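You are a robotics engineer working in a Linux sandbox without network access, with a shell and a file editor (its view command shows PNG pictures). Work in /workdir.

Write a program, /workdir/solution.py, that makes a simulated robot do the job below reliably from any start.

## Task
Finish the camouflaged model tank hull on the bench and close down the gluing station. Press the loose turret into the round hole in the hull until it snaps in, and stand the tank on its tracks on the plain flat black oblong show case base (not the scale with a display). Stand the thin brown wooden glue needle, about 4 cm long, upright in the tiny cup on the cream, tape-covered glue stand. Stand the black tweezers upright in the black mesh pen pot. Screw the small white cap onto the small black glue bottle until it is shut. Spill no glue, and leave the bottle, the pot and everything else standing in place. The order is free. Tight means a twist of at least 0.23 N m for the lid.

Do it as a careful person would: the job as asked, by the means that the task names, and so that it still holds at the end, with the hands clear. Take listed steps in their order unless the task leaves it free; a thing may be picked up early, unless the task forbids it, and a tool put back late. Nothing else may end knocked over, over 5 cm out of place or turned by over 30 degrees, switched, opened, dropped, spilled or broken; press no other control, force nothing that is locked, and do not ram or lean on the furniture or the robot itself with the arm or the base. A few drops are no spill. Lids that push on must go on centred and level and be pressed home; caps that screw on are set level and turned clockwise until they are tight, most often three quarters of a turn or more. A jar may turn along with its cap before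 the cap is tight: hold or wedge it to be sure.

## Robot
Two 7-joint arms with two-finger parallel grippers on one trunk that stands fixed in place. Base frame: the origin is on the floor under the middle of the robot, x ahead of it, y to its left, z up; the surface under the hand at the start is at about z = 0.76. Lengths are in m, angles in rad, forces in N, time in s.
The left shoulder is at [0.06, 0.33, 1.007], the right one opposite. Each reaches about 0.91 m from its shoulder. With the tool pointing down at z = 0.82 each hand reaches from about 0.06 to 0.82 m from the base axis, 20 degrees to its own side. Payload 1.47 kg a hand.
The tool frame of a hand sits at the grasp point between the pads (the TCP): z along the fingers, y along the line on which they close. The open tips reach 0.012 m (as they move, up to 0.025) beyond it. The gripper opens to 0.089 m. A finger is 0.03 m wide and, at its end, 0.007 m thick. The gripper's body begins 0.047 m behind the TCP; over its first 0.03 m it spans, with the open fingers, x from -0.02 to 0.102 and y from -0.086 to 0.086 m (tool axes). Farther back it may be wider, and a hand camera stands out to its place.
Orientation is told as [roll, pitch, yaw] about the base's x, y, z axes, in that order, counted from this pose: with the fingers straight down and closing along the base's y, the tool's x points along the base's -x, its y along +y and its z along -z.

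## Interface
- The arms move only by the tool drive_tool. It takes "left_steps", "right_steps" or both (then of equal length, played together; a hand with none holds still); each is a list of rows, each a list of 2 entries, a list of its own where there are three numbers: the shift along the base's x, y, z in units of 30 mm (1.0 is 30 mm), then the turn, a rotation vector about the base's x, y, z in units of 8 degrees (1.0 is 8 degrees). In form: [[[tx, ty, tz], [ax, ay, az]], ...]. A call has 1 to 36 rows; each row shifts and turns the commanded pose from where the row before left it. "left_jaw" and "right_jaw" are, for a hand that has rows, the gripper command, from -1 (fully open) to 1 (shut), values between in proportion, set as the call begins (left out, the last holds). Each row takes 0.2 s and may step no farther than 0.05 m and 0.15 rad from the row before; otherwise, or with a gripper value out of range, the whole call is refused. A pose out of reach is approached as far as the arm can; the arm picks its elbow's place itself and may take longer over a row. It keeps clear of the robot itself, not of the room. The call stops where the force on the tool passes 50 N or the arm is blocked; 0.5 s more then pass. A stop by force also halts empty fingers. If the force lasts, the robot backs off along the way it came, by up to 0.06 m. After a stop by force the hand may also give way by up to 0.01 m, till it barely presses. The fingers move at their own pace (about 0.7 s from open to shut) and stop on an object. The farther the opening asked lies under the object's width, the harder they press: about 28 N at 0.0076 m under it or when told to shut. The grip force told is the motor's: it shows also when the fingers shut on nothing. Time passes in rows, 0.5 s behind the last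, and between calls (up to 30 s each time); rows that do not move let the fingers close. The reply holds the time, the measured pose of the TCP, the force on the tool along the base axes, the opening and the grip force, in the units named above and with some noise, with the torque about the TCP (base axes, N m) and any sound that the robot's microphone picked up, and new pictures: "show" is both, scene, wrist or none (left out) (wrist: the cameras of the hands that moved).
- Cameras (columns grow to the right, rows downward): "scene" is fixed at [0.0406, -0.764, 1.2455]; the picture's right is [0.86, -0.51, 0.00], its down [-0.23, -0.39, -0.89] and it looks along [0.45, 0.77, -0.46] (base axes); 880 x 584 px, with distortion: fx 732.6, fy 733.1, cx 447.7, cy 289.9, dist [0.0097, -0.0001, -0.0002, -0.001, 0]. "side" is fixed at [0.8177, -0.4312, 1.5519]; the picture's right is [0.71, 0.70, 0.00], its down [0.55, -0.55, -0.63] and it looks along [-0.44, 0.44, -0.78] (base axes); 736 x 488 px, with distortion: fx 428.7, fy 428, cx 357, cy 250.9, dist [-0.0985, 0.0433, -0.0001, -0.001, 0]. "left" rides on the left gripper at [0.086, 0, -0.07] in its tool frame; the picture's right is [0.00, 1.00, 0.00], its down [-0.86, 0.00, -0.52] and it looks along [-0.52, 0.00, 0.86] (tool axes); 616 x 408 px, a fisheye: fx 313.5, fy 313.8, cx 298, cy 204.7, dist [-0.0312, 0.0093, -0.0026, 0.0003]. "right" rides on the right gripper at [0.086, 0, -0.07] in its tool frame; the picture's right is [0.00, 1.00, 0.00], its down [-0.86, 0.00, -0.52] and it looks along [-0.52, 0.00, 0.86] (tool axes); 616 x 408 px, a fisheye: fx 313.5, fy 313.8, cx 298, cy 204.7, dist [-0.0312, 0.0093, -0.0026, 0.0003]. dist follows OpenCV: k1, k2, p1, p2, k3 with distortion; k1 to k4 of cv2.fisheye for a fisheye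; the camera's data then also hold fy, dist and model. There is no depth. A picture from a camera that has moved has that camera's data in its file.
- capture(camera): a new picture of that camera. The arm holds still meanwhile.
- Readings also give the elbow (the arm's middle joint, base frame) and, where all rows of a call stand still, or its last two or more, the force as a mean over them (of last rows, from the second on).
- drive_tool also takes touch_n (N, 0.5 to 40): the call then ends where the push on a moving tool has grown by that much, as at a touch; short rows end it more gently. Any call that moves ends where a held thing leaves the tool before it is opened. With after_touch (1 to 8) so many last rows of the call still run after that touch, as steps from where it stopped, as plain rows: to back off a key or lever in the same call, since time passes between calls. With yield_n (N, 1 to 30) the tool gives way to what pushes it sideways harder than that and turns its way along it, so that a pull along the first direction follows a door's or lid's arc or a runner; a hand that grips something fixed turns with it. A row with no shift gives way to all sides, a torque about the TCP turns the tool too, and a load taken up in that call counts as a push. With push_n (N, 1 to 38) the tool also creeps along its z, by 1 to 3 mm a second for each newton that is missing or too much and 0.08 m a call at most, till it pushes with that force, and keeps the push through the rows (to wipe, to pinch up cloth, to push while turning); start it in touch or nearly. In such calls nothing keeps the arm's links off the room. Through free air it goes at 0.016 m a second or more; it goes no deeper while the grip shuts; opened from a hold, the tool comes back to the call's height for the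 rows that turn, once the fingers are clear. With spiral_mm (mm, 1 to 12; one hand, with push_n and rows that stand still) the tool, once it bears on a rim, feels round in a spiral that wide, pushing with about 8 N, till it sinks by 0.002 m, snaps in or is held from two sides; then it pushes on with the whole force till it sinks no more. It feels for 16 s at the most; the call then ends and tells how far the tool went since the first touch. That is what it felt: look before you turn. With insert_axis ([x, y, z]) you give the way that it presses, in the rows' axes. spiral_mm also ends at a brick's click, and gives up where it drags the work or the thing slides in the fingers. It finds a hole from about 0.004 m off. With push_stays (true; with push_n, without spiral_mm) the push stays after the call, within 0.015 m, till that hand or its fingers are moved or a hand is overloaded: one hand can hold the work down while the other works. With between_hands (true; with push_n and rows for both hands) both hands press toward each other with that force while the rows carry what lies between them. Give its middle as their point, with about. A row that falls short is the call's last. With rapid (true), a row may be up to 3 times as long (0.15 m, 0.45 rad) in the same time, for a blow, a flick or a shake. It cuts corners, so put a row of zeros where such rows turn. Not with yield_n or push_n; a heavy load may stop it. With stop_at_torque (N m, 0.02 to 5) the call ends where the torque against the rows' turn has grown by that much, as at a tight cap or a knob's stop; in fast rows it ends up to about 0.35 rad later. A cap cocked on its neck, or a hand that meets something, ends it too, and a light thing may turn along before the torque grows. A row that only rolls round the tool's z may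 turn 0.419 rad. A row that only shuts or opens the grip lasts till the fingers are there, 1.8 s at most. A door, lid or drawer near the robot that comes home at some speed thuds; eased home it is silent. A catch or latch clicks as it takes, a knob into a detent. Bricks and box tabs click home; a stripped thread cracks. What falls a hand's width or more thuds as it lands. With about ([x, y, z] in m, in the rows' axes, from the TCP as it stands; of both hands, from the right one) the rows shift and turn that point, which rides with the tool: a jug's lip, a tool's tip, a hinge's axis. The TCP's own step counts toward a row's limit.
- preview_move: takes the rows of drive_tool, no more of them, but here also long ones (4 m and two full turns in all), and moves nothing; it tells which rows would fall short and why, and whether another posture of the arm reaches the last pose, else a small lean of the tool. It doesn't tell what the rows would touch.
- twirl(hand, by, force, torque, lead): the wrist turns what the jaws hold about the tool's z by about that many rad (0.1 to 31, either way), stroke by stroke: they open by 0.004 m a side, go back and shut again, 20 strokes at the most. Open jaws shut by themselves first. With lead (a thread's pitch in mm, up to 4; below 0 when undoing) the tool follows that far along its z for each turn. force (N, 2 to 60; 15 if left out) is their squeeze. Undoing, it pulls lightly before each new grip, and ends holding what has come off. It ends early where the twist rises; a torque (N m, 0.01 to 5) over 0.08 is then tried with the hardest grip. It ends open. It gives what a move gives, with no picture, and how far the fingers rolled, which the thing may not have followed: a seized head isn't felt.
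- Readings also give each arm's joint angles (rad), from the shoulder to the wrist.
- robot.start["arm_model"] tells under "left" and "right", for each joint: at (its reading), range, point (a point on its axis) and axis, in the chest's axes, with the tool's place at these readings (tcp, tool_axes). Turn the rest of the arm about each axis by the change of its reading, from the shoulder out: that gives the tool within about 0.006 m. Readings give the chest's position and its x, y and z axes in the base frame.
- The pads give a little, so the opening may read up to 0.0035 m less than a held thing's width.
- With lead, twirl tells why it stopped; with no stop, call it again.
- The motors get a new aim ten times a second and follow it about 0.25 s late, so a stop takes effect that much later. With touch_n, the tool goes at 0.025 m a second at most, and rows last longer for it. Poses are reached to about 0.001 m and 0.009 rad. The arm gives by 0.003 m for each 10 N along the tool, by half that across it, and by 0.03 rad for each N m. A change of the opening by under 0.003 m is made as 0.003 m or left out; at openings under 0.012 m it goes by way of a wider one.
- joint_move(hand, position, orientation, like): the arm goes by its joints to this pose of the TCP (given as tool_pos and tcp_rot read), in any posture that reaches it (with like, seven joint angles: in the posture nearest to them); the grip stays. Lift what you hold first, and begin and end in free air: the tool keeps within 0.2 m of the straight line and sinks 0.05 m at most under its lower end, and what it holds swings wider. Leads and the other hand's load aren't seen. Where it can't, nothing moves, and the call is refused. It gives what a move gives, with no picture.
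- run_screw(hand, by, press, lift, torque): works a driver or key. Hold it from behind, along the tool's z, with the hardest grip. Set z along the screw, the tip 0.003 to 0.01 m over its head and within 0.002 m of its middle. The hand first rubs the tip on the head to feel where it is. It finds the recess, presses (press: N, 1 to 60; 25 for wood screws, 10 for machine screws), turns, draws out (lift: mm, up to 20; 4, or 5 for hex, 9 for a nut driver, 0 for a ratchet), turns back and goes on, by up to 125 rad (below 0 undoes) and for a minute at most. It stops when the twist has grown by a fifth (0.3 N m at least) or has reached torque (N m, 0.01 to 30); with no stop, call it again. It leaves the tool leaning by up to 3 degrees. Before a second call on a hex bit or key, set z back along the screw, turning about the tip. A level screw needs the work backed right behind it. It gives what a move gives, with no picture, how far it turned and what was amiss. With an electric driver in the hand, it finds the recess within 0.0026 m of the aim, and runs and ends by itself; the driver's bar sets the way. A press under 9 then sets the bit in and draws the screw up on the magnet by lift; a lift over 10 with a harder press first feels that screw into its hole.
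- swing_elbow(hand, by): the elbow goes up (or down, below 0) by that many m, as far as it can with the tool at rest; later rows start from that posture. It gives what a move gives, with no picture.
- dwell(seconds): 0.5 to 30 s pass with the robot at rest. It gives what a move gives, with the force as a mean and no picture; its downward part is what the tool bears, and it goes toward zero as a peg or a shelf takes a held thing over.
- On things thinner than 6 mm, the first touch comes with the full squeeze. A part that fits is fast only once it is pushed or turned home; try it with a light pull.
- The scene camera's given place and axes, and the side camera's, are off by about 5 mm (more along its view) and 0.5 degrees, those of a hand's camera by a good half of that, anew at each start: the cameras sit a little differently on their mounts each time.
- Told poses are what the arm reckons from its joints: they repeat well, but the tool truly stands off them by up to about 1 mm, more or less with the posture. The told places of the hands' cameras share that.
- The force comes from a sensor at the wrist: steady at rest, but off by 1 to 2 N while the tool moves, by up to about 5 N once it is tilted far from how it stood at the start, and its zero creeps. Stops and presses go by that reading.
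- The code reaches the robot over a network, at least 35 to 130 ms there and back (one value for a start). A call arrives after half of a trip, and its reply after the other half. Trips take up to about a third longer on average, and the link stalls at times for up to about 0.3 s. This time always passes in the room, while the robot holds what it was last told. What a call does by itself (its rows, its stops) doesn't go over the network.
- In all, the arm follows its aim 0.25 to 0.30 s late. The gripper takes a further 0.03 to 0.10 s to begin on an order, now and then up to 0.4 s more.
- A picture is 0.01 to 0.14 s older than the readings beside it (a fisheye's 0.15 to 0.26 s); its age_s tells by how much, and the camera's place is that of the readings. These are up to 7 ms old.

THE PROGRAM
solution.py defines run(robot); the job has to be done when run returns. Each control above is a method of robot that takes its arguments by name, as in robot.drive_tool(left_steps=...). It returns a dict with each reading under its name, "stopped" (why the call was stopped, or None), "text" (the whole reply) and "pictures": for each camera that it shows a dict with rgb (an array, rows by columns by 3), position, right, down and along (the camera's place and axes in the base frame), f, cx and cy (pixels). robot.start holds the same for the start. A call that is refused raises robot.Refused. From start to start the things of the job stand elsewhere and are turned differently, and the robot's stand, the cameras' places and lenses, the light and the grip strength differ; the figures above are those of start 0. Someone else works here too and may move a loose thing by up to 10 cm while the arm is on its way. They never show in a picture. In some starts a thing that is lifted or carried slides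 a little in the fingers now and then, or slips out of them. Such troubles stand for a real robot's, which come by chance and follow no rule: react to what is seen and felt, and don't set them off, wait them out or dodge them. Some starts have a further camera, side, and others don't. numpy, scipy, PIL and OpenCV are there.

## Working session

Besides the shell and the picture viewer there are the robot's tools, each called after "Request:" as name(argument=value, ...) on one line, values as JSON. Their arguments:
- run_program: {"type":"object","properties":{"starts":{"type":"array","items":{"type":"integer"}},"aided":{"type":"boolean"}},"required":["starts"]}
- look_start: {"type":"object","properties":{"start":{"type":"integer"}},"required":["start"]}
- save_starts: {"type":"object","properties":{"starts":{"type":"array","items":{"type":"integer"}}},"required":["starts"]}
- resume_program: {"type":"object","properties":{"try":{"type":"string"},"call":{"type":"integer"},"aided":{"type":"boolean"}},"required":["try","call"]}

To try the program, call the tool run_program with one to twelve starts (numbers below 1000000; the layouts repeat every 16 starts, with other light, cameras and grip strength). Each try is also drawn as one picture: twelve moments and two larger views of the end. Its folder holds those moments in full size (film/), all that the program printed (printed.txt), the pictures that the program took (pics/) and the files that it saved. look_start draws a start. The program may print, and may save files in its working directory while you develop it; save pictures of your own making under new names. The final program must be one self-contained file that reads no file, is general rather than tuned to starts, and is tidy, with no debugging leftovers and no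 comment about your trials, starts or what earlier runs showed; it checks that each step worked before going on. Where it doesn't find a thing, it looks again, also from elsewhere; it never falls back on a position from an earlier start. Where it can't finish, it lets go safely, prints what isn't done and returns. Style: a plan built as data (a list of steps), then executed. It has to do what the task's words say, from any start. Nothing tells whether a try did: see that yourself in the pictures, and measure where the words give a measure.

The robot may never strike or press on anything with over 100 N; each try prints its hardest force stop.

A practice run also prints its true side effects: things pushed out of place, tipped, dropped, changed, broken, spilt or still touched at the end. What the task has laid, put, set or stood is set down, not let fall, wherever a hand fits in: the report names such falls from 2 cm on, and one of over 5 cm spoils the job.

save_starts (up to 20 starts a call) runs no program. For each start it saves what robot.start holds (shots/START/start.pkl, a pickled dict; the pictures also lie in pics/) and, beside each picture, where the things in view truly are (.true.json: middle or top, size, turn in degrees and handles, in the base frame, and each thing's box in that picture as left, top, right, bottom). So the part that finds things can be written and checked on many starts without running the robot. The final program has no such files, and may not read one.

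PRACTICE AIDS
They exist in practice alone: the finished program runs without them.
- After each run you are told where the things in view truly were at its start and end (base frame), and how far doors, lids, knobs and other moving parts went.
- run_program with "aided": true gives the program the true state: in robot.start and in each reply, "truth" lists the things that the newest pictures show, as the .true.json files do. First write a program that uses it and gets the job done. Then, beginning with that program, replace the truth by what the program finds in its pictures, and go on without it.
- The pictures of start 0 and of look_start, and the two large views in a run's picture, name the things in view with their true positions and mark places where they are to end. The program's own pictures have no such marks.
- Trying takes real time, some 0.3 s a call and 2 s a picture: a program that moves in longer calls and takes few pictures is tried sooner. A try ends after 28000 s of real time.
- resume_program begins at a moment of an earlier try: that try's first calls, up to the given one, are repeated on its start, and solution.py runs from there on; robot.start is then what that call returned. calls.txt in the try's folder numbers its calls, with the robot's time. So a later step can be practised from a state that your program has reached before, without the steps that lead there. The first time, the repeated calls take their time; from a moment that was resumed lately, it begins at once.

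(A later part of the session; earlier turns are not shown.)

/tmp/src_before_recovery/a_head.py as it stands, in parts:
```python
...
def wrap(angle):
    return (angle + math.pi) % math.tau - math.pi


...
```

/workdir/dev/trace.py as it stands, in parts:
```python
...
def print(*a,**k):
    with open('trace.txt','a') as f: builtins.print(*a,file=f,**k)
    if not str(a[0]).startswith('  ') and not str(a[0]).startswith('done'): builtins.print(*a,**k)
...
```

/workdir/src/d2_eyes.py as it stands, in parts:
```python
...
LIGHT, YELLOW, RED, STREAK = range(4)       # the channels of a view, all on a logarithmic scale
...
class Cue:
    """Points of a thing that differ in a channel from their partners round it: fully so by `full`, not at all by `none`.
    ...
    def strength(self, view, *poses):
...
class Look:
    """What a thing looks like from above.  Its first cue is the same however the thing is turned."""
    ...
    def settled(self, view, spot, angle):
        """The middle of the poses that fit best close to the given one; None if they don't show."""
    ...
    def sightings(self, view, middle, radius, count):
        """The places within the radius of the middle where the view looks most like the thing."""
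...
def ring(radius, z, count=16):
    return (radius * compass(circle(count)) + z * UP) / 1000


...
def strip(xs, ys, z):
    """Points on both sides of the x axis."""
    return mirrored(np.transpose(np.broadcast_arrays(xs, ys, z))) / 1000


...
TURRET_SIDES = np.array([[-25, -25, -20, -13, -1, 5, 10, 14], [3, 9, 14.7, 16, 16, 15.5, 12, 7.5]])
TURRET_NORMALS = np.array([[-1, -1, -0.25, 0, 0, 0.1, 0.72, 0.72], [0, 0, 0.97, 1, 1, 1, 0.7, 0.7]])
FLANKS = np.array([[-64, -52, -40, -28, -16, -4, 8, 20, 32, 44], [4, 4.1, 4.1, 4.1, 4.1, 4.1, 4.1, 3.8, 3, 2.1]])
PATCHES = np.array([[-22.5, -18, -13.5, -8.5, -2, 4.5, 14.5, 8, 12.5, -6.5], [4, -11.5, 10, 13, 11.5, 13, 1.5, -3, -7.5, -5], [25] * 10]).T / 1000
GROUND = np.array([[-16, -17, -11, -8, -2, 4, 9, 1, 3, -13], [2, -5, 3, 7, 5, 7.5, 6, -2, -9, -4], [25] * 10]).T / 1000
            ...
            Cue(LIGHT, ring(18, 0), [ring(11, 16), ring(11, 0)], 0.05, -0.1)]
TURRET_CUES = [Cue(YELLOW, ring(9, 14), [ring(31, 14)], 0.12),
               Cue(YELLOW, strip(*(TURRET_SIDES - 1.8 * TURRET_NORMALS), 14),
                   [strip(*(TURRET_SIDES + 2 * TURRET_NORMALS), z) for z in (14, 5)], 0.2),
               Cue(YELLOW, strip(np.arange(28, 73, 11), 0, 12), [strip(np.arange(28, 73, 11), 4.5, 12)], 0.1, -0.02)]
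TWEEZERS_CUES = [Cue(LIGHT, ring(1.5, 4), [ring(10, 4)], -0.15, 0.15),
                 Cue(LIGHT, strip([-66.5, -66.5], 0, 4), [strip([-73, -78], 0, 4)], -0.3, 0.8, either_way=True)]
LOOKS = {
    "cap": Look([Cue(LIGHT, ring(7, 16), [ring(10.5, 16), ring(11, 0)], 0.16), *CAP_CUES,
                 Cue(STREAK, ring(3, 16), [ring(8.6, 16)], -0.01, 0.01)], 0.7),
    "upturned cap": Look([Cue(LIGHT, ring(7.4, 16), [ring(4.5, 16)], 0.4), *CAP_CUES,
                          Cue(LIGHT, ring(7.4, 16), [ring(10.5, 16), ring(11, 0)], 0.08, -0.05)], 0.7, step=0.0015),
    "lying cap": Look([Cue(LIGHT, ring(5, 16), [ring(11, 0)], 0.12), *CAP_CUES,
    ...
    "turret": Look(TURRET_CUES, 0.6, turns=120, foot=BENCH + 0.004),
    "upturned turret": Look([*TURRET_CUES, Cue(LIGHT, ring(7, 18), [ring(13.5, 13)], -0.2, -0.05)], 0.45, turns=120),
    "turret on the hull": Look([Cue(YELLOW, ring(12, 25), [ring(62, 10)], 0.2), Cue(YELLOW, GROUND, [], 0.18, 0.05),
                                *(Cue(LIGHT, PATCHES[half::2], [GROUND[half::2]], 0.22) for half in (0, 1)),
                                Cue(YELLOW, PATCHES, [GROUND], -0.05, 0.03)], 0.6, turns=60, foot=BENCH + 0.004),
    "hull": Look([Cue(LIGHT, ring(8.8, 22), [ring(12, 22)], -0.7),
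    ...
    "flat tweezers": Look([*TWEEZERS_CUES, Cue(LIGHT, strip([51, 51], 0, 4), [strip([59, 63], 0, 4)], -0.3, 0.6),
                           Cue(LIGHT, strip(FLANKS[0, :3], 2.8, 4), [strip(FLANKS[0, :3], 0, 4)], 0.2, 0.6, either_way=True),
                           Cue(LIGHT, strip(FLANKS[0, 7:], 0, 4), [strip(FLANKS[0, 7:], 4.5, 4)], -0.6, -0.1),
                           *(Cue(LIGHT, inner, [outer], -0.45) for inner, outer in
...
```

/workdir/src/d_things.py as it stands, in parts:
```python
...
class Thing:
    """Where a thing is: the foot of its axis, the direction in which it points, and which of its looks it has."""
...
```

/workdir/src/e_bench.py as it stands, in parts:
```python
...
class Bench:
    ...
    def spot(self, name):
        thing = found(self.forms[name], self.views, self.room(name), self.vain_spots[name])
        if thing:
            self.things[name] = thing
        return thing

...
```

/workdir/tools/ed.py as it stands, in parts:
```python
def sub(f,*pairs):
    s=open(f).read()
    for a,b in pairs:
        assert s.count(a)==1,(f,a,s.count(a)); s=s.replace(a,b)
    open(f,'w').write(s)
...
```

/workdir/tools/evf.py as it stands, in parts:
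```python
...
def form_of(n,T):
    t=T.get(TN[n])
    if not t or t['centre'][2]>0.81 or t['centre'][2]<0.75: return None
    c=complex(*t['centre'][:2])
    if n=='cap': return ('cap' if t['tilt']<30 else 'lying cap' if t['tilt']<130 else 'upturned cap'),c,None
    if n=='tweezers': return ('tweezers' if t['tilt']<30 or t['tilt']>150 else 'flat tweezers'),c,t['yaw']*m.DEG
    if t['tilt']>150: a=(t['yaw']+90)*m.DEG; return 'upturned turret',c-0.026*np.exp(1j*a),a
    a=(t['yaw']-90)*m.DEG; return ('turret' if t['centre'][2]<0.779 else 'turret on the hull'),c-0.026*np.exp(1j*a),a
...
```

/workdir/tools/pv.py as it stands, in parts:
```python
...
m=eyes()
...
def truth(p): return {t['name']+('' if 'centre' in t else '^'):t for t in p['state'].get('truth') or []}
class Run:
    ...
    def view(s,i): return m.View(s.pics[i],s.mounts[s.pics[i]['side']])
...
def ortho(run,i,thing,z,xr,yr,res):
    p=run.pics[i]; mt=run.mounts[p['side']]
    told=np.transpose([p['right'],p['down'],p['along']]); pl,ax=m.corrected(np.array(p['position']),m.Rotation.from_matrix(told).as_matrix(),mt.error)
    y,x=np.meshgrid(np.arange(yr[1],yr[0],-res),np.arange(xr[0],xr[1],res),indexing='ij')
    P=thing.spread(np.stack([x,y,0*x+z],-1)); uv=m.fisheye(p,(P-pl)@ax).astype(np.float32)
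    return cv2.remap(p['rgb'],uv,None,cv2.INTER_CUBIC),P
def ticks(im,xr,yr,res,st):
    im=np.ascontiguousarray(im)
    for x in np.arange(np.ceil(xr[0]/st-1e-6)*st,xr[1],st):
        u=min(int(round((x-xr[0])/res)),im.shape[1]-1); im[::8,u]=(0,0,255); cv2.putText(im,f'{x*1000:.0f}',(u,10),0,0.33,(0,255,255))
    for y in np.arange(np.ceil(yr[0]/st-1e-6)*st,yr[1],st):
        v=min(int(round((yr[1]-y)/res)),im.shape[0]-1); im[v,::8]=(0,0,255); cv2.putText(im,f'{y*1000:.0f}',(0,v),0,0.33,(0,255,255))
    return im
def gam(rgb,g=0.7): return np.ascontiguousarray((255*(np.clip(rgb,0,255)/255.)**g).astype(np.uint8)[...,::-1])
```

```bash
cd /workdir; cat tools/evf.py; cat dev/drops.py; cat dev/trace.py; cat tools/mka.sh tools/mkf.sh; cat tools/chan.py; ls tools dev
```

```text
"""evf.py name: scores of all forms of a thing in close views (by true form) and from afar"""
from pv import *
from multiprocessing import Pool
TN={'cap':'lid','tweezers':'black tweezers','turret':'model turret'}
def form_of(n,T):
    t=T.get(TN[n])
    if not t or t['centre'][2]>0.81 or t['centre'][2]<0.75: return None
    c=complex(*t['centre'][:2])
    if n=='cap': return ('cap' if t['tilt']<30 else 'lying cap' if t['tilt']<130 else 'upturned cap'),c,None
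    if n=='tweezers': return ('tweezers' if t['tilt']<30 or t['tilt']>150 else 'flat tweezers'),c,t['yaw']*m.DEG
    if t['tilt']>150: a=(t['yaw']+90)*m.DEG; return 'upturned turret',c-0.026*np.exp(1j*a),a
    a=(t['yaw']-90)*m.DEG; return ('turret' if t['centre'][2]<0.779 else 'turret on the hull'),c-0.026*np.exp(1j*a),a
def one(path):
    r=Run(path); out=[]; seen={}
    for i,p in enumerate(r.pics):
        for n in names:
            f=form_of(n,truth(p))
            if not f: continue
            form,c,a=f; d=abs(complex(*p['position'][:2])-c); close=d<0.035 and p['position'][2]<0.99
            if not close and (d>0.2 or p['position'][2]<1.05) or seen.get((form,close),0)>=(1 if form==n or form=='turret on the hull' and i>38 else 3): continue
            seen[form,close]=seen.get((form,close),0)+1; v=r.view(i); row={}
            for g in m.FORMS[n]:
                S=m.LOOKS[g].sightings(v,c+0.002,0.03,3) if close else m.LOOKS[g].sightings(v,v.spot,0.3,3)
                near=[s for s in S if abs(s.spot-c)<0.03]; far=[s for s in S if abs(s.spot-c)>=0.03]
                s=near[0] if near else None
                row[g]=(s.score if s else 0,abs(s.spot-c)*1e3 if s else 0,(m.wrap(s.angle-a) if a is not None else m.wrap(s.angle))/m.DEG if s else 0,far[0].score if far else 0,far[0].spot if far else 0)
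            out.append((n,form,close,path[5:].replace('_start','s')+':%d'%i,row))
    return out
names=sys.argv[1].split(',')
if __name__=='__main__':
    P=[p for g in os.environ.get('RUNS','runs/04[2456]_start*,runs/037_start2[25]').split(',') for p in runs(g)]
    rows=[x for o in Pool(2).map(one,P) for x in o]
    for n in names:
        print('==',n,m.FORMS[n],[m.LOOKS[g].sure for g in m.FORMS[n]])
        for form in m.FORMS[n]:
            for close in(True,False):
                R=[x for x in rows if x[1]==form and x[2]==close]
                if not R: continue
                if len(R)>8:
                    print(' ',form,'close' if close else 'far',len(R),' | '.join('%.2f..%.2f (%s..%s) e%.1f f%.2f'%(min(x[4][g][0] for x in R),max(x[4][g][0] for x in R),min(R,key=lambda x:x[4][g][0])[3],max(R,key=lambda x:x[4][g][0])[3],max(x[4][g][1] for x in R),max(x[4][g][3] for x in R)) for g in m.FORMS[n]))
                else:
                    for x in R: print(' ',form,'close' if close else 'far',x[3],' | '.join('%.2f e%.1f %4.0f f%.2f'%x[4][g][:4] for g in m.FORMS[n]))

# ---- development: let things go on purpose to see how they come to rest
import random
ARM=[None]
def _drops():
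    t0=Hand.travel
    def travel(self,room,route):
        if self.hold and ARM[0]==self.hold.name and not route.by_joints:
            ARM[0]=None
            keys=np.array(route.keys[:4]); d=np.r_[0,np.cumsum(norm(np.diff(keys[:,:3],axis=0))+0.2*norm(np.diff(keys[:,3:],axis=0))+1e-6)]
            s=random.uniform(0.1,0.95)*d[-1]; p=np.array([np.interp(s,d,keys[:,i]) for i in range(5)])
            self.go(*[k for k,x in zip(keys[1:],d[1:]) if x<s],p)
            print('DROP',self.hold.name,np.round(p[:3],3),np.round(p[3:]/DEG),'share %.2f'%(s/d[-1]),'low %.3f'%(carried(self.hold.balls,self.place,self.axes)[:,2].min()-BENCH)); ARM.append(p)
            h=self.hold; self.hold=None; self.set_gap(self.gap+0.006); self.drive(np.zeros((3,6))); self.hold=h; self.set_gap(0)
            raise Slip('stuck')
        return t0(self,room,route)
    Hand.travel=travel
_drops()

# ---- development: trace
import builtins
def print(*a,**k):
    with open('trace.txt','a') as f: builtins.print(*a,file=f,**k)
    if not str(a[0]).startswith('  ') and not str(a[0]).startswith('done'): builtins.print(*a,**k)
def _trace():
    v0=Hand.travel
    def travel(self,room,route):
        r=v0(self,room,route)
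        if not r: print('   barred',self.side,route.by_joints,np.round(route.way.poses[0],3),self.readings.get('text','')[:200] if not route.by_joints else '')
        elif abs(self.joints-route.trail[12 if route.by_joints else 36]).max()>0.4: print('   posture off',np.round(self.joints,2),np.round(route.trail[12 if route.by_joints else 36],2))
        return r
    Hand.travel=travel
    def pp(p): return '%s %s'%(np.round(p[:3],4),np.round(p[3:]/DEG))
    r0=Bench.reach
    def reach(self,ways,*touching,then=None):
        t=time.process_time(); w=r0(self,ways,*touching,then=then)
        print('   reach',touching,w.hand.side,pp(w.poses[0]),'->',pp(w.poses[-1]) if len(w.poses)>1 else '','cost %.1f cpu %.1f t %.0f'%(w.cost,time.process_time()-t,w.hand.readings['time_s']))
        if w.hand.hold and SHOOT: w.hand.picture()
        return w
    Bench.reach=reach
    t0=Hand.touch
    def touch(self,pose,force=3.0):
        r=t0(self,pose,force); print('   touch',r,pp(self.pose),'aim z %.4f'%pose[2],'F',self.read('wrist_force'),'gap',self.gap); return r
    Hand.touch=touch
    p0=Hand.press
    def press(self,rows,force):
        r=p0(self,rows,force); print('   press',pp(self.pose),'F',self.read('wrist_force')); return r
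    Hand.press=press
    c0=Hand.call
    def call(self,control,**k):
        r=c0(self,control,**k)
        if r.get('stopped') and 'as was asked' not in r['stopped']: print('   STOPPED',control,r['stopped'],pp(self.pose),'t %.0f'%r['time_s'])
        if r.get('heard'): print('   heard',r['heard'],'t %.0f'%r['time_s'])
        return r
    Hand.call=call
    li0=Hand.lift
    def lift(self):
        r=li0(self); print('   lift',r); return r
    Hand.lift=lift
    g0=Hand.set_gap
    def set_gap(self,gap):
        g0(self,gap)
        if gap==0: print('   shut',self.side,self.gap,pp(self.pose),'F',self.read('wrist_force'))
    Hand.set_gap=set_gap
    N=[0]; last={}; now={}
    def picture(hand):
        rep=hand.robot.capture(camera=hand.side); d=dict(rep['pictures'][hand.side])
        d['state']={k:v for k,v in hand.readings.items() if k not in('pictures','text','arm_model')}; d['state']['truth']=rep.get('truth'); d['side']=hand.side; d['held']=hand.hold.name if hand.hold else None
        if 'rgb' in d: pickle.dump(d,open('%03d_%s.pkl'%(N[0],'held' if hand.hold else 'v'),'wb'))
        T={t['name']+('' if 'centre' in t else '^'):t for t in rep.get('truth') or []}; now.update(T)
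        for k,t in T.items():
            if 'centre' in t and 'yaw' in t and not any(w in k for w in('wheel','stowage','hatch','scrap','card')):
                o=last.get(k)
                if o and (norm(np.subtract(o['centre'],t['centre']))>0.0025 or abs(wrap((o['yaw']-t['yaw'])*DEG))>0.07): print('      [%d t=%.0f] %s: %s %s -> %s %s tilt %s'%(N[0],hand.readings['time_s'],k,o['centre'],o['yaw'],t['centre'],t['yaw'],t['tilt'])); last[k]=t
                elif not o: last[k]=t
        N[0]+=1
        return d
    Hand.picture=picture
    def versus(name,seen):
        t=true_ref(now,name)
        if not seen: return 'None'
        return '%s %.0f'%(np.round(seen.place[:2],4),seen.angle/DEG)+(' err %s %.1f'%(np.round((seen.place-t.place)[:2]*1e3,1),wrap(seen.angle-t.angle)/DEG*(LOOKS[name].turns>1)) if t else '')
    global found,located
    f0,l0,th0=found,located,Look.thing; score=[0]
    def thing(self,s,*a): score[0]=s.score; return th0(self,s,*a)
    Look.thing=thing
    def base(forms): return min(forms,key=len)
    def found(forms,views,room,vain):
        r=f0(forms,views,room,vain); print('   found',r.form if r else forms,'%.2f'%score[0],versus(base(forms),r)); return r
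    def located(forms,view,expected):
        r=l0(forms,view,expected); print('   located [%d]'%(N[0]-1),r.form if r else forms,'%.2f'%score[0] if r else [[round(s.score,2) for s in LOOKS[n].sightings(view,expected.spot,0.03,3)] for n in forms],versus(base(forms),r)); return r
    global handy_places
    h0=handy_places
    def handy_places(b,n):
        t=time.process_time(); r=h0(b,n); print('   handy cpu %.1f'%(time.process_time()-t),[(round(float(c),1),*np.round(x.place[:2],2).tolist(),round(x.angle/DEG)) for c,x in r[:6]]); return r
    global twist
    w0=twist
    def twist(h,a):
        r=w0(h,a); print('   twist %.3f'%r); return r
SHOOT=False
_trace()
#!/bin/bash
cd /workdir; cat src/a_head.py src/b_arm.py src/c_hand.py src/d_things.py src/d2_eyes.py src/e_bench.py src/f_job.py dev/truth.py dev/trace.py $@ > solution.py; python -m py_compile solution.py
#!/bin/bash
cd /workdir; cat src/a_head.py src/b_arm.py src/c_hand.py src/d_things.py src/d2_eyes.py src/e_bench.py src/f_job.py > solution.py; python -m py_compile solution.py
"""chan.py z half run:idx:x:y:angle ... : LIGHT/YELLOW/STREAK of a view in a thing's axes"""
from pv import *
z,h=float(sys.argv[1])/1e3,float(sys.argv[2])/1e3; R={}; cols=[]
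for a in sys.argv[3:]:
    r,i,*xy=a.split(':'); R.setdefault(r,None); R[r]=R[r] or Run('runs/'+r.replace('s','_start')); v=R[r].view(int(i))
    c=complex(float(xy[0]),float(xy[1])) if xy[0] else v.spot; ang=float(xy[2])*m.DEG
    res=2*h/300; y,x=np.meshgrid(np.arange(h,-h,-res)[:300],np.arange(-h,h,res)[:300],indexing='ij'); P=np.stack([x,y,0*x+z],-1).reshape(300,300,3); col=[]
    for ch,span in((0,0.5),(1,0.25),(3,0.08)):
        im=np.array([v.sample(ch,row,np.array([c]),np.array([ang]),m.BENCH)[0] for row in P]); mid=np.nanmedian(im) if ch!=3 else span/2
        g=np.nan_to_num((im-mid)/span*128+128).clip(0,255).astype(np.uint8); col.append(ticks(np.dstack([g]*3),(-h,h),(-h,h),res,0.005 if h<0.025 else 0.01))
        if ch<2 and os.environ.get('PROF'): print(a,ch,'along',np.round(im[150,150::10]-im[150,150],2),'\n   across',np.round(im[150::10,150]-im[150,150],2))
    cols.append(np.vstack(col))
cv2.imwrite('view/chan.png',np.hstack(cols))
dev:
aid.py
arm.py
base.py
baseline1.txt
cam.py
drops.py
e1.py
e10.py
e11.py
e12.py
e13.py
e14.py
e15.py
e16.py
e17.py
e18.py
e19.py
e2.py
e20.py
e21.py
e22.py
e3.py
e4.py
e5.py
e6.py
e7.py
e8.py
e9.py
eyes_aided.py
kin.py
last_mka.txt
old_c_hand.py
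p.py
resume_base.py
trace.py
truth.py
why.py

tools:
at.py
ba.py
cands.py
chan.py
crops.py
cues.py
dbg.py
ed.py
evc.py
evf.py
evs.py
fake.py
fake2.py
fakeall.sh
fk0.py
grip.py
lib.py
mk.sh
mka.sh
mkf.sh
mont.py
moved.py
pk.py
pv.py
show.py
stack.sh
summ.py
zoom.py
```

```bash
cd /workdir; export OMP_NUM_THREADS=1; cat tools/pv.py tools/cues.py tools/evs.py; time python tools/evf.py tweezers,turret
```

```text
"""offline perception data"""
import sys,glob,pickle,types,os,numpy as np,cv2,math
sys.path.insert(0,'/workdir/tools'); sys.path.insert(0,'/workdir/dev')
from mont import mont
np.set_printoptions(suppress=True,linewidth=170)
def eyes():
    m=types.ModuleType('sol'); sys.modules['sol']=m
    src=''.join(open('/workdir/src/'+f).read() for f in ('a_head.py','b_arm.py','d_things.py','d2_eyes.py'))
    src+=open('/workdir/dev/truth.py').read()
    exec(compile(src,'sol','exec'),m.__dict__); return m
m=eyes()
def load(f): return pickle.load(open(f,'rb'))
def runs(pat='runs/03[015]_start*'): return sorted(glob.glob(pat))
_c={}
def truth(p): return {t['name']+('' if 'centre' in t else '^'):t for t in p['state'].get('truth') or []}
class Run:
        s.path=path; s.files=sorted(glob.glob(path+'/[0-9]*_v.pkl')); s.pics=[load(f) for f in s.files]; s.n=8 if int(os.path.basename(path)[:3])<37 else 10
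        s.mounts={}
        for side in('left','right'):
            s.mounts[side]=m.Mount([p for p in s.pics[:s.n] if p['side']==side])
        s.T0={}
        for p in s.pics[:s.n]: s.T0.update(truth(p))
    def view(s,i): return m.View(s.pics[i],s.mounts[s.pics[i]['side']])
    def true(s,i,name): return m.true_thing(truth(s.pics[i]),name)
    def closeups(s,name):
        """indices of pictures aimed at the thing"""
        out=[]
        for i,p in enumerate(s.pics):
            t=s.true(i,name)
            if i>=s.n and t and np.hypot(*(np.array(p['position'])-t.place)[:2])<0.012 and p['position'][2]-t.place[2]<0.29:
                T=truth(p); hull,tur=T.get('model tank hull'),T.get('model turret')
                built=hull and tur and np.hypot(*np.subtract(hull['centre'],tur['centre'])[:2])<0.04
                if name in('hull','turret') and built or name=='tank' and not built: continue
                if name=='cap' and t.place[2]>0.8: continue
                if name in('cup','pot') and s.true(i,'filled '+name): continue
                if name=='case' and hull and hull['centre'][2]>0.778: continue
                out.append(i)
        return out
def ortho(run,i,thing,z,xr,yr,res):
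    p=run.pics[i]; mt=run.mounts[p['side']]
    told=np.transpose([p['right'],p['down'],p['along']]); pl,ax=m.corrected(np.array(p['position']),m.Rotation.from_matrix(told).as_matrix(),mt.error)
    y,x=np.meshgrid(np.arange(yr[1],yr[0],-res),np.arange(xr[0],xr[1],res),indexing='ij')
    P=thing.spread(np.stack([x,y,0*x+z],-1)); uv=m.fisheye(p,(P-pl)@ax).astype(np.float32)
    return cv2.remap(p['rgb'],uv,None,cv2.INTER_CUBIC),P
def ticks(im,xr,yr,res,st):
    im=np.ascontiguousarray(im)
    for x in np.arange(np.ceil(xr[0]/st-1e-6)*st,xr[1],st):
        u=min(int(round((x-xr[0])/res)),im.shape[1]-1); im[::8,u]=(0,0,255); cv2.putText(im,f'{x*1000:.0f}',(u,10),0,0.33,(0,255,255))
    for y in np.arange(np.ceil(yr[0]/st-1e-6)*st,yr[1],st):
        v=min(int(round((yr[1]-y)/res)),im.shape[0]-1); im[v,::8]=(0,0,255); cv2.putText(im,f'{y*1000:.0f}',(0,v),0,0.33,(0,255,255))
    return im
def gam(rgb,g=0.7): return np.ascontiguousarray((255*(np.clip(rgb,0,255)/255.)**g).astype(np.uint8)[...,::-1])
"""cues.py name [every]: strengths of the cues at the true pose in the survey views"""
from pv import *
from evc import fix
n=sys.argv[1]; L=m.LOOKS[n]; ims=[]
for path in runs(os.environ.get('RUNS','runs/03[015]_start*'))[::int(sys.argv[2]) if len(sys.argv)>2 else 3]:
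    r=Run(path); t=fix(n,m.true_thing(r.T0,n)); c=complex(*t.place[:2]); o=[]
    for i in range(r.n):
        v=r.view(i)
        if abs(v.spot-c)<0.32:
            s=L.settled(v,c,t.angle)
            if s: o.append('d%.2f %s'%(abs(v.spot-c),np.round([q.strength(v,np.array([s.spot]),np.array([s.angle]),L.foot)[0] for q in L.cues],2))); ims.append(gam(ortho(r,i,t,L.cues[0].points[0,2],(-.03,.03),(-.03,.03),.0006)[0]))
            else: pass
    print(path[5:],*o)
ims=ims[:24]; ims+=[0*ims[0]]*(-len(ims)%12); cv2.imwrite(f'/tmp/{n}.png',np.vstack([np.hstack(ims[k:k+12]) for k in range(0,len(ims),12)]))
"""evs.py [names]: survey sightings against the truth"""
from pv import *
import time
from multiprocessing import Pool
from evc import fix
names=sys.argv[1].split(',') if len(sys.argv)>1 else ['cap','bottle','turret','hull','case','tweezers','pot','needle','cup','curing box']
def one(path):
    r=Run(path); V=[r.view(i) for i in range(r.n)]; out={}
    for n in names:
        L=m.LOOKS[n]; t0=time.process_time(); t=fix(n,m.true_thing(r.T0,n)); c=complex(*t.place[:2])
        R=m.ranked(L,V); tr=[s for s in R if abs(s.spot-c)<0.008 and (L.turns==1 or n=='needle' or abs(np.sin((s.angle-t.angle)/(1 if L.reversible else 2)))<0.1)]; fa=[s for s in R if abs(s.spot-c)>=0.008 or s not in tr]
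        out[n]=(tr[0].score if tr else 0,fa[0].score if fa else 0,abs(tr[0].spot-c)*1000 if tr else np.nan,(fa[0].spot if fa else 0),time.process_time()-t0,fa[0].spot-c if fa else 9)
    return out
if __name__=='__main__':
    P=runs(os.environ.get('RUNS','runs/03[015]_start*')); res=Pool(2).map(one,P)
    for n in names:
        a=np.array([[x[n][k] for k in(0,1,2,4)] for x in res],float); k=(a[:,0]-a[:,1]).argsort()[:3]
        print('%-11s true min %.2f med %.2f | false max %.2f med %.2f | err max %.1f | cpu %.1f | worst'%(n,a[:,0].min(),np.median(a[:,0]),a[:,1].max(),np.median(a[:,1]),np.nanmax(a[:,2]),a[:,3].mean()),
              ' '.join('%s %.2f/%.2f@(%.3f,%.3f)%s'%(P[i][5:].replace('_start','s'),a[i,0],a[i,1],np.real(res[i][n][3]),np.imag(res[i][n][3]),'near' if abs(res[i][n][5])<0.03 else '') for i in k))
== tweezers ['flat tweezers', 'tweezers'] [0.6, 0.38]
  flat tweezers close 044s20:24 0.96 e3.1   -0 f0.00 | 0.72 e12.6  180 f0.00
  flat tweezers close 044s20:25 0.95 e1.0   -0 f0.00 | 0.73 e12.9  180 f0.00
  flat tweezers close 044s20:27 0.95 e1.9   -0 f0.00 | 0.68 e12.8  180 f0.00
  flat tweezers far 044s20:23 0.96 e3.1   -1 f0.00 | 0.57 e12.6  179 f0.57
  tweezers close 12 0.44..0.79 (046s31:25..037s22:91) e18.6 f0.27 | 0.83..0.94 (037s22:91..046s31:25) e4.3 f0.00
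  tweezers far 13 0.22..0.88 (044s24:5..045s30:5) e27.7 f0.00 | 0.50..0.94 (044s19:9..045s30:5) e13.0 f0.39
== turret ['upturned turret', 'turret', 'turret on the hull'] [0.45, 0.6, 0.6]
  upturned turret close 046s31:35 0.96 e2.4    0 f0.00 | 0.90 e2.5    0 f0.00 | 0.44 e6.3  178 f0.00
  upturned turret close 046s31:36 0.94 e2.5   -0 f0.00 | 0.91 e2.8    0 f0.00 | 0.59 e2.7  138 f0.00
  upturned turret close 046s31:37 0.96 e1.2    0 f0.00 | 0.87 e1.2    1 f0.00 | 0.41 e6.7  143 f0.00
  upturned turret far 046s31:34 0.76 e3.2   -1 f0.00 | 0.76 e4.3   -0 f0.24 | 0.49 e7.8  143 f0.00
  upturned turret far 046s31:38 0.94 e4.3    0 f0.00 | 0.92 e6.0    0 f0.00 | 0.55 e15.0  143 f0.00
  upturned turret far 037s25:35 0.00 e0.0    0 f0.00 | 0.00 e0.0    0 f0.47 | 0.70 e11.8 -169 f0.58
  upturned turret far 037s25:40 0.00 e0.0    0 f0.00 | 0.00 e0.0    0 f0.31 | 0.46 e29.7 -155 f0.54
  upturned turret far 037s25:46 0.00 e0.0    0 f0.00 | 0.00 e0.0    0 f0.44 | 0.72 e11.7 -166 f0.59
  turret close 13 0.00..0.00 (042s22:40..042s22:40) e0.0 f0.00 | 0.93..0.97 (046s31:27..045s30:24) e2.9 f0.00 | 0.51..0.85 (045s30:24..045s31:20) e3.0 f0.00
  turret far 13 0.00..0.00 (042s22:2..042s22:2) e0.0 f0.00 | 0.80..0.90 (042s29:1..045s30:1) e3.1 f0.54 | 0.80..0.99 (044s20:2..042s25:2) e8.0 f0.57
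  turret on the hull close 18 0.00..0.00 (042s22:43..042s22:43) e0.0 f0.00 | 0.00..0.28 (042s22:43..044s19:36) e29.7 f0.34 | 0.58..1.00 (044s19:36..045s31:26) e22.5 f0.69
  turret on the hull far 042s25:85 0.00 e0.0    0 f0.00 | 0.00 e0.0    0 f0.43 | 0.91 e4.5   -3 f0.00
  turret on the hull far 042s29:39 0.00 e0.0    0 f0.00 | 0.00 e0.0    0 f0.24 | 0.79 e2.6    0 f0.58
  turret on the hull far 044s19:35 0.00 e0.0    0 f0.00 | 0.20 e28.2    4 f0.21 | 0.85 e0.7    2 f0.62
  turret on the hull far 044s24:35 0.00 e0.0    0 f0.00 | 0.00 e0.0    0 f0.41 | 0.99 e0.7    1 f0.71
real	0m32.623s
user	0m58.155s
sys	0m4.745s
```

```bash
cd /workdir; export OMP_NUM_THREADS=1; cat > /tmp/tw.py <<'E'
import sys; sys.path.insert(0,'/workdir/tools')
from pv import *
from evf import form_of
ims=[]
for r,i in (('044s20',24),('044s20',25),('044s20',27),('044s20',23),('046s31',25),('037s22',91),('044s24',5),('045s30',5)):
    R=Run('runs/'+r.replace('s','_start')); f,c,a=form_of('tweezers',truth(R.pics[i])); v=R.view(i)
    L=m.LOOKS[f]; s=L.sightings(v,c,0.03,3)[0]
    t=m.Thing(np.array([s.spot.real,s.spot.imag,m.BENCH]),s.angle)
    im,_=ortho(R,i,t,0.004,(-.085,.085),(-.012,.012),.00017)
    ims.append(ticks(gam(im),(-.085,.085),(-.012,.012),.00017,0.01))
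    F=m.LOOKS['flat tweezers']; s2=F.sightings(v,c,0.03,3)[0]
    print(r,i,f,'%.2f'%s2.score,'off %.1f %.0f'%(((s2.spot-s.spot)*np.exp(-1j*s.angle)).real*1e3,m.wrap(s2.angle-s.angle)/m.DEG),np.round([q.strength(v,np.array([s2.spot]),np.array([s2.angle]),L.foot)[0] for q in F.cues],2))
cv2.imwrite('view/tw.png',np.vstack(ims))
E
python /tmp/tw.py
```

```text
Traceback (most recent call last):
  File "/tmp/tw.py", line 3, in <module>
    from evf import form_of
  File "/workdir/tools/evf.py", line 29, in <module>
    names=sys.argv[1].split(',')
          ~~~~~~~~^^^
IndexError: list index out of range
```

View /workdir/view/tw.png

```text
The path /workdir/view/tw.png does not exist. Please provide a valid path.
```

```bash
cd /workdir; export OMP_NUM_THREADS=1; python /tmp/tw.py x
```

```text
044s20 24 flat tweezers 0.96 off 0.0 0 [0.95 1.   1.   1.   1.   1.   1.  ]
044s20 25 flat tweezers 0.95 off 0.0 0 [0.95 1.   1.   1.   1.   1.   1.  ]
044s20 27 flat tweezers 0.95 off 0.0 0 [0.93 1.   1.   1.   1.   1.   1.  ]
044s20 23 flat tweezers 0.96 off 0.0 0 [0.96 1.   1.   1.   1.   1.   1.  ]
046s31 25 tweezers 0.44 off -13.0 180 [0.9  0.82 1.   0.77 0.97 0.81 0.85]
037s22 91 tweezers 0.79 off -21.0 -180 [1.   1.   1.   1.   0.98 0.92 0.84]
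044s24 5 tweezers 0.22 off -25.2 180 [0.94 0.89 0.98 1.   0.6  0.59 0.76]
045s30 5 tweezers 0.88 off -17.1 180 [0.95 1.   1.   0.78 1.   1.   1.  ]
```

View /workdir/view/tw.png

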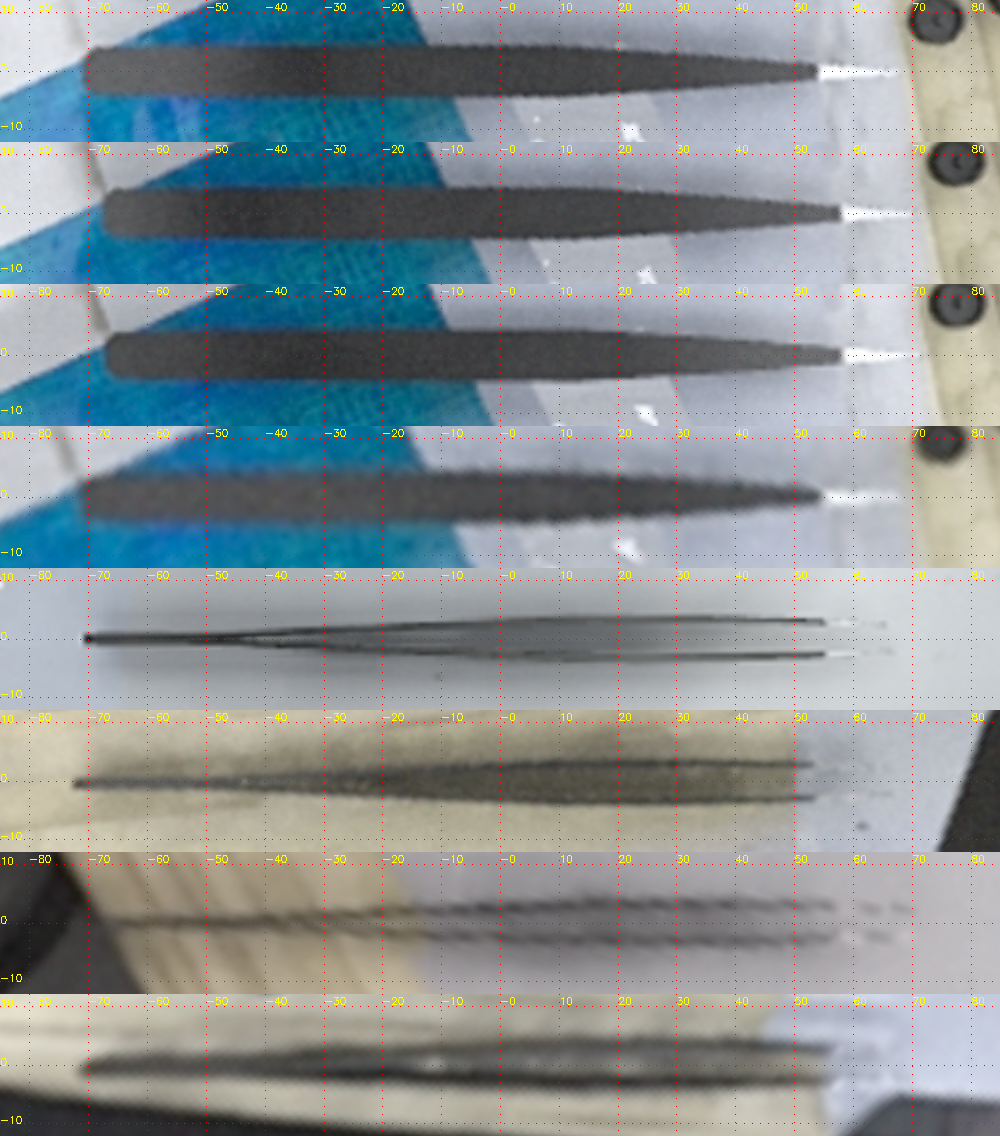

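```bash
cd /workdir; export OMP_NUM_THREADS=1; cat > /tmp/tu.py <<'E'
import sys; sys.path.insert(0,'/workdir/tools')
from pv import *
from evf import form_of
ims=[]
for r,i in (('044s19',36),('044s24',36),('045s31',26),('042s22',43),('044s19',35),('044s24',35),('037s25',35),('037s25',46)):
    R=Run('runs/'+r.replace('s','_start')); f,c,a=form_of('turret',truth(R.pics[i])); v=R.view(i)
    t=m.Thing(np.array([c.real,c.imag,m.BENCH]),a)
    im,_=ortho(R,i,t,0.029,(-.07,.1),(-.042,.042),.00034)
    ims.append(ticks(gam(im),(-.07,.1),(-.042,.042),.00034,0.02)); print(r,i,f,truth(R.pics[i])['model turret'])
cv2.imwrite('view/tw.png',np.vstack([np.hstack(ims[k:k+2]) for k in range(0,8,2)]))
E
python /tmp/tu.py x
```

```text
044s19 36 turret on the hull {'name': 'model turret', 'centre': [0.4, 0.122, 0.799], 'size': [0.036, 0.105, 0.018], 'yaw': 82.0, 'tilt': 19, 'foot_top_z': [0.774, 0.825]}
044s24 36 turret on the hull {'name': 'model turret', 'centre': [0.41, 0.12, 0.785], 'size': [0.036, 0.105, 0.018], 'yaw': -122.0, 'tilt': 0, 'foot_top_z': [0.777, 0.794]}
045s31 26 turret on the hull {'name': 'model turret', 'centre': [0.4, 0.078, 0.785], 'size': [0.036, 0.105, 0.018], 'yaw': -79.0, 'tilt': 0, 'foot_top_z': [0.777, 0.794]}
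042s22 43 turret on the hull {'name': 'model turret', 'centre': [0.513, 0.18, 0.791], 'size': [0.036, 0.105, 0.018], 'yaw': 5.0, 'tilt': 14, 'foot_top_z': [0.773, 0.809]}
044s19 35 turret on the hull {'name': 'model turret', 'centre': [0.4, 0.122, 0.799], 'size': [0.036, 0.105, 0.018], 'yaw': 82.0, 'tilt': 19, 'foot_top_z': [0.774, 0.825]}
044s24 35 turret on the hull {'name': 'model turret', 'centre': [0.41, 0.12, 0.785], 'size': [0.036, 0.105, 0.018], 'yaw': -122.0, 'tilt': 0, 'foot_top_z': [0.777, 0.794]}
037s25 35 upturned turret {'name': 'model turret', 'centre': [0.366, 0.002, 0.775], 'size': [0.036, 0.105, 0.018], 'yaw': -60.0, 'tilt': 172, 'foot_top_z': [0.76, 0.791]}
037s25 46 upturned turret {'name': 'model turret', 'centre': [0.366, 0.002, 0.775], 'size': [0.036, 0.105, 0.018], 'yaw': -60.0, 'tilt': 172, 'foot_top_z': [0.76, 0.791]}
```

View /workdir/view/tw.png

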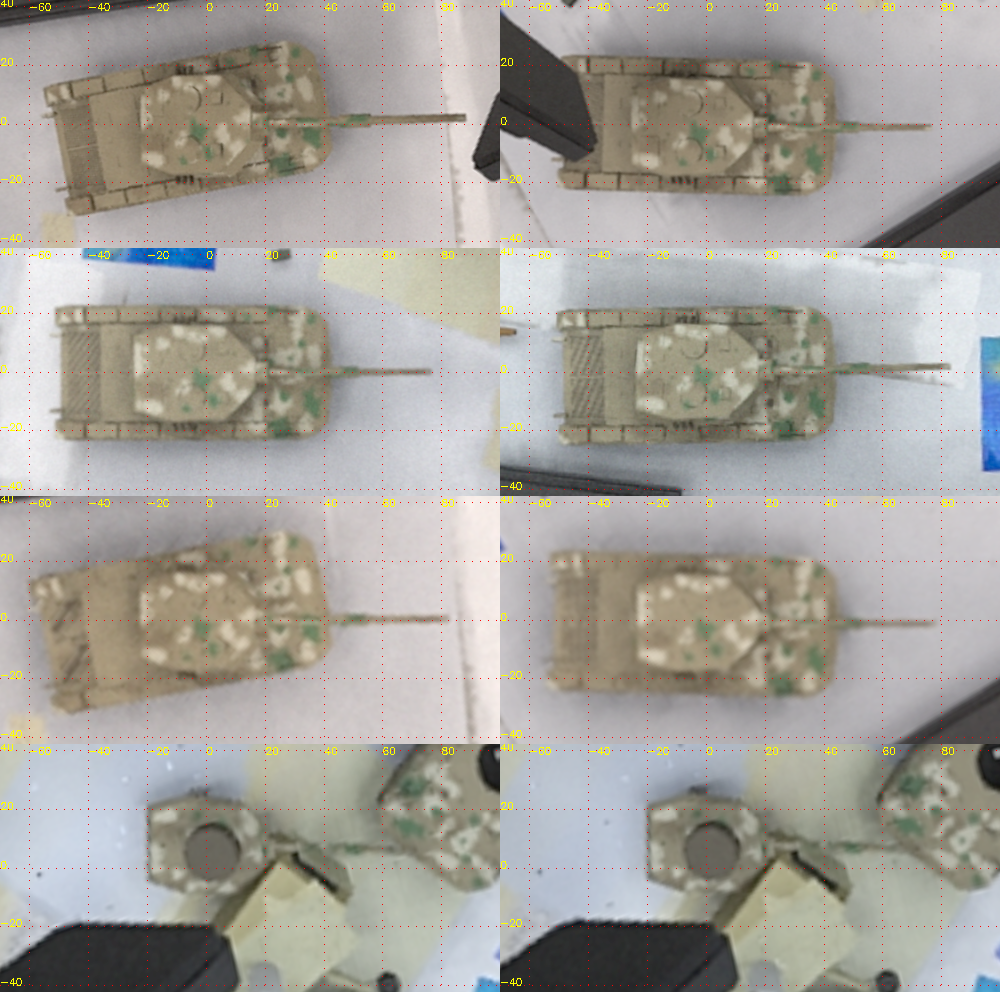

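```bash
cd /workdir; export OMP_NUM_THREADS=1; cat tools/ed.py; python - <<'E'
import sys; sys.path.insert(0,'tools')
from ed import *
f='src/d2_eyes.py'
sub(f,('''    "upturned turret": Look([*TURRET_CUES, Cue(LIGHT, ring(7, 18), [ring(13.5, 13)], -0.2, -0.05)], 0.45, turns=120),
''','''    "upturned turret": Look([Cue(LIGHT, ring(7.5, 18), [ring(12, 13)], -0.2, -0.05), Cue(YELLOW, ring(12.5, 13), [], 0.1),
                             Cue(LIGHT, ring(7, 18), [ring(3, 18)], 0.05, 0.15, either_way=True),
                             Cue(LIGHT, ring(7, 18), [ring(13, 13)], -0.7, -1.1),
                             Cue(LIGHT, TURRET_RIM, ROUND_TURRET, -0.2, either_way=True),
                             Cue(LIGHT, GUN, [strip(GUN[:5, 0] * 1000, 4.5, 12)], -0.15, 0.05, either_way=True)], 0.5, turns=120),
'''),
('''TURRET_CUES = [Cue(YELLOW, ring(9, 14), [ring(31, 14)], 0.12),
               Cue(YELLOW, strip(*(TURRET_SIDES - 1.8 * TURRET_NORMALS), 14),
                   [strip(*(TURRET_SIDES + 2 * TURRET_NORMALS), z) for z in (14, 5)], 0.2),
               Cue(YELLOW, strip(np.arange(28, 73, 11), 0, 12), [strip(np.arange(28, 73, 11), 4.5, 12)], 0.1, -0.02)]
''','''TURRET_RIM = strip(*(TURRET_SIDES - 1.8 * TURRET_NORMALS), 14)
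ROUND_TURRET = [strip(*(TURRET_SIDES + 2 * TURRET_NORMALS), z) for z in (14, 5)]
GUN = strip(np.arange(28, 73, 11), 0, 12)
TURRET_CUES = [Cue(YELLOW, ring(9, 14), [ring(31, 14)], 0.12),
               Cue(YELLOW, TURRET_RIM, ROUND_TURRET, 0.2),
               Cue(YELLOW, GUN, [strip(np.arange(28, 73, 11), 4.5, 12)], 0.1, -0.02)]
'''),
('''                                Cue(YELLOW, PATCHES, [GROUND], -0.05, 0.03)], 0.6,''','''                                Cue(YELLOW, PATCHES, [GROUND], -0.05, 0.03),
                                Cue(RED, ring(1, 25, 10) + [-0.0025, -0.0035, 0], [GROUND], -0.08)], 0.55,'''),
('''                           Cue(LIGHT, strip(FLANKS[0, :3], 2.8, 4), [strip(FLANKS[0, :3], 0, 4)], 0.2, 0.6, either_way=True),
''','''                           *(Cue(LIGHT, strip(xs, ys - 1.3, 4), [strip(xs, 0, 4)], 0.1, 0.35, either_way=True)
                             for xs, ys in (FLANKS[:, :4], FLANKS[:, 6:9])),
'''))
E
cat >> tools/evf.py <<'E'
E
sed -i 's/e%.1f f%.2f'"'"'%(min/e%.1f f%.2f'"'"'%(min/' tools/evf.py; time python tools/evf.py tweezers,turret
```

```text
def sub(f,*pairs):
    s=open(f).read()
    for a,b in pairs:
        assert s.count(a)==1,(f,a,s.count(a)); s=s.replace(a,b)
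    open(f,'w').write(s)
def cut(f,a,b,new):
    s=open(f).read(); i=s.index(a); j=s.index(b,i) if b else len(s); open(f,'w').write(s[:i]+new+s[j:])
== tweezers ['flat tweezers', 'tweezers'] [0.6, 0.38]
  flat tweezers close 044s20:24 0.96 e2.9   -0 f0.00 | 0.72 e12.6  180 f0.00
  flat tweezers close 044s20:25 0.95 e0.9   -0 f0.00 | 0.73 e12.9  180 f0.00
  flat tweezers close 044s20:27 0.95 e1.9   -0 f0.00 | 0.68 e12.8  180 f0.00
  flat tweezers far 044s20:23 0.81 e1.2   -1 f0.00 | 0.57 e12.6  179 f0.57
  tweezers close 12 0.00..0.45 (042s23:17..044s20:20) e16.9 f0.00 | 0.83..0.94 (037s22:91..046s31:25) e4.3 f0.00
  tweezers far 13 0.00..0.42 (042s23:9..044s20:5) e11.4 f0.00 | 0.50..0.94 (044s19:9..045s30:5) e13.0 f0.39
== turret ['upturned turret', 'turret', 'turret on the hull'] [0.5, 0.6, 0.55]
  upturned turret close 046s31:35 0.77 e1.8    0 f0.00 | 0.90 e2.5    0 f0.00 | 0.00 e0.0    0 f0.00
  upturned turret close 046s31:36 0.62 e1.9   -2 f0.00 | 0.91 e2.8    0 f0.00 | 0.00 e0.0    0 f0.00
  upturned turret close 046s31:37 0.73 e1.5   -2 f0.00 | 0.87 e1.2    1 f0.00 | 0.00 e0.0    0 f0.00
  upturned turret far 046s31:34 0.65 e2.3   -5 f0.00 | 0.76 e4.3   -0 f0.24 | 0.00 e0.0    0 f0.00
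  upturned turret far 046s31:38 0.70 e3.6    3 f0.00 | 0.92 e6.0    0 f0.00 | 0.00 e0.0    0 f0.00
  upturned turret far 037s25:35 0.83 e1.0   -1 f0.00 | 0.00 e0.0    0 f0.47 | 0.00 e0.0    0 f0.19
  upturned turret far 037s25:40 0.74 e2.1   16 f0.00 | 0.00 e0.0    0 f0.31 | 0.00 e0.0    0 f0.20
  upturned turret far 037s25:46 0.85 e1.1   -0 f0.00 | 0.00 e0.0    0 f0.44 | 0.00 e0.0    0 f0.21
  turret close 13 0.00..0.00 (042s22:40..042s22:40) e0.0 f0.00 | 0.93..0.97 (046s31:27..045s30:24) e2.9 f0.00 | 0.45..0.69 (042s29:27..045s31:20) e3.2 f0.00
  turret far 13 0.00..0.00 (042s22:2..042s22:2) e0.0 f0.00 | 0.80..0.90 (042s29:1..045s30:1) e3.1 f0.54 | 0.68..0.84 (046s31:2..042s25:2) e8.0 f0.28
  turret on the hull close 18 0.00..0.16 (042s23:40..042s22:43) e27.7 f0.00 | 0.00..0.28 (042s22:43..044s19:36) e29.7 f0.34 | 0.49..0.89 (044s19:36..045s31:28) e1.8 f0.00
  turret on the hull far 042s25:85 0.00 e0.0    0 f0.00 | 0.00 e0.0    0 f0.43 | 0.67 e4.8   -0 f0.00
  turret on the hull far 042s29:39 0.20 e25.4  -19 f0.18 | 0.00 e0.0    0 f0.24 | 0.68 e2.9    2 f0.34
  turret on the hull far 044s19:35 0.00 e0.0    0 f0.20 | 0.20 e28.2    4 f0.21 | 0.82 e0.9    3 f0.28
  turret on the hull far 044s24:35 0.00 e0.0    0 f0.22 | 0.00 e0.0    0 f0.41 | 0.80 e1.1    3 f0.00
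real	0m23.654s
user	0m41.112s
sys	0m3.316s
```

```bash
cd /workdir; export OMP_NUM_THREADS=1; cat > /tmp/cu.py <<'E'
import sys; sys.path.insert(0,'/workdir/tools')
from pv import *
n=sys.argv[1]
from evf import form_of
R={}
for a in sys.argv[2:]:
    r,i=a.split(':'); i=int(i); R[r]=R.get(r) or Run('runs/'+r.replace('s','_start')); f,c,ang=form_of(n,truth(R[r].pics[i])); v=R[r].view(i)
    L=m.LOOKS[f]; s=L.settled(v,c,ang or 0)
    print(a,f,'%.2f'%s.score,np.round(np.array([((s.spot-c)*np.exp(-1j*(ang or 0))).real,((s.spot-c)*np.exp(-1j*(ang or 0))).imag])*1e3,1),np.round([q.strength(v,np.array([s.spot]),np.array([s.angle]),L.foot)[0] for q in L.cues],2))
E
python /tmp/cu.py turret 046s31:34 046s31:35 046s31:36 046s31:37 046s31:38 037s25:35 037s25:40 044s19:35 044s19:36 044s24:36 042s22:43 042s25:85 042s29:39 045s31:26
```

```text
046s31:34 upturned turret 0.64 [ 1.8 -1.7] [0.99 1.   1.   1.   0.71 0.91]
046s31:35 upturned turret 0.76 [1.2 1.3] [0.93 1.   1.   1.   0.83 1.  ]
046s31:36 upturned turret 0.62 [1.8 0.4] [0.84 1.   1.   1.   0.78 0.8 ]
046s31:37 upturned turret 0.73 [ 1.5 -0.1] [0.99 1.   1.   1.   0.81 0.9 ]
046s31:38 upturned turret 0.69 [-3.4 -0.7] [0.95 1.   1.   1.   0.74 0.9 ]
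037s25:35 upturned turret 0.83 [0.9 0.4] [0.97 1.   0.99 1.   0.94 0.89]
037s25:40 upturned turret 0.72 [-0.3 -2. ] [0.95 1.   1.   1.   0.82 0.94]
044s19:35 turret on the hull 0.82 [0.8 0.3] [0.99 1.   0.9  0.98 0.96 0.96]
044s19:36 turret on the hull 0.49 [-1.3  1.2] [0.99 1.   0.51 1.   0.93 0.93]
044s24:36 turret on the hull 0.72 [-0.6 -0.3] [0.97 1.   0.9  0.96 0.97 0.86]
042s22:43 turret on the hull 0.77 [0.7 1.4] [0.99 1.   1.   1.   0.96 0.8 ]
042s25:85 turret on the hull 0.67 [ 4.1 -2.4] [0.86 1.   0.99 0.97 0.99 0.81]
042s29:39 turret on the hull 0.68 [-0.2  2.9] [1.   1.   0.84 0.93 0.98 0.9 ]
045s31:26 turret on the hull 0.84 [0.2 0.4] [1.   1.   0.98 0.98 1.   0.85]
```

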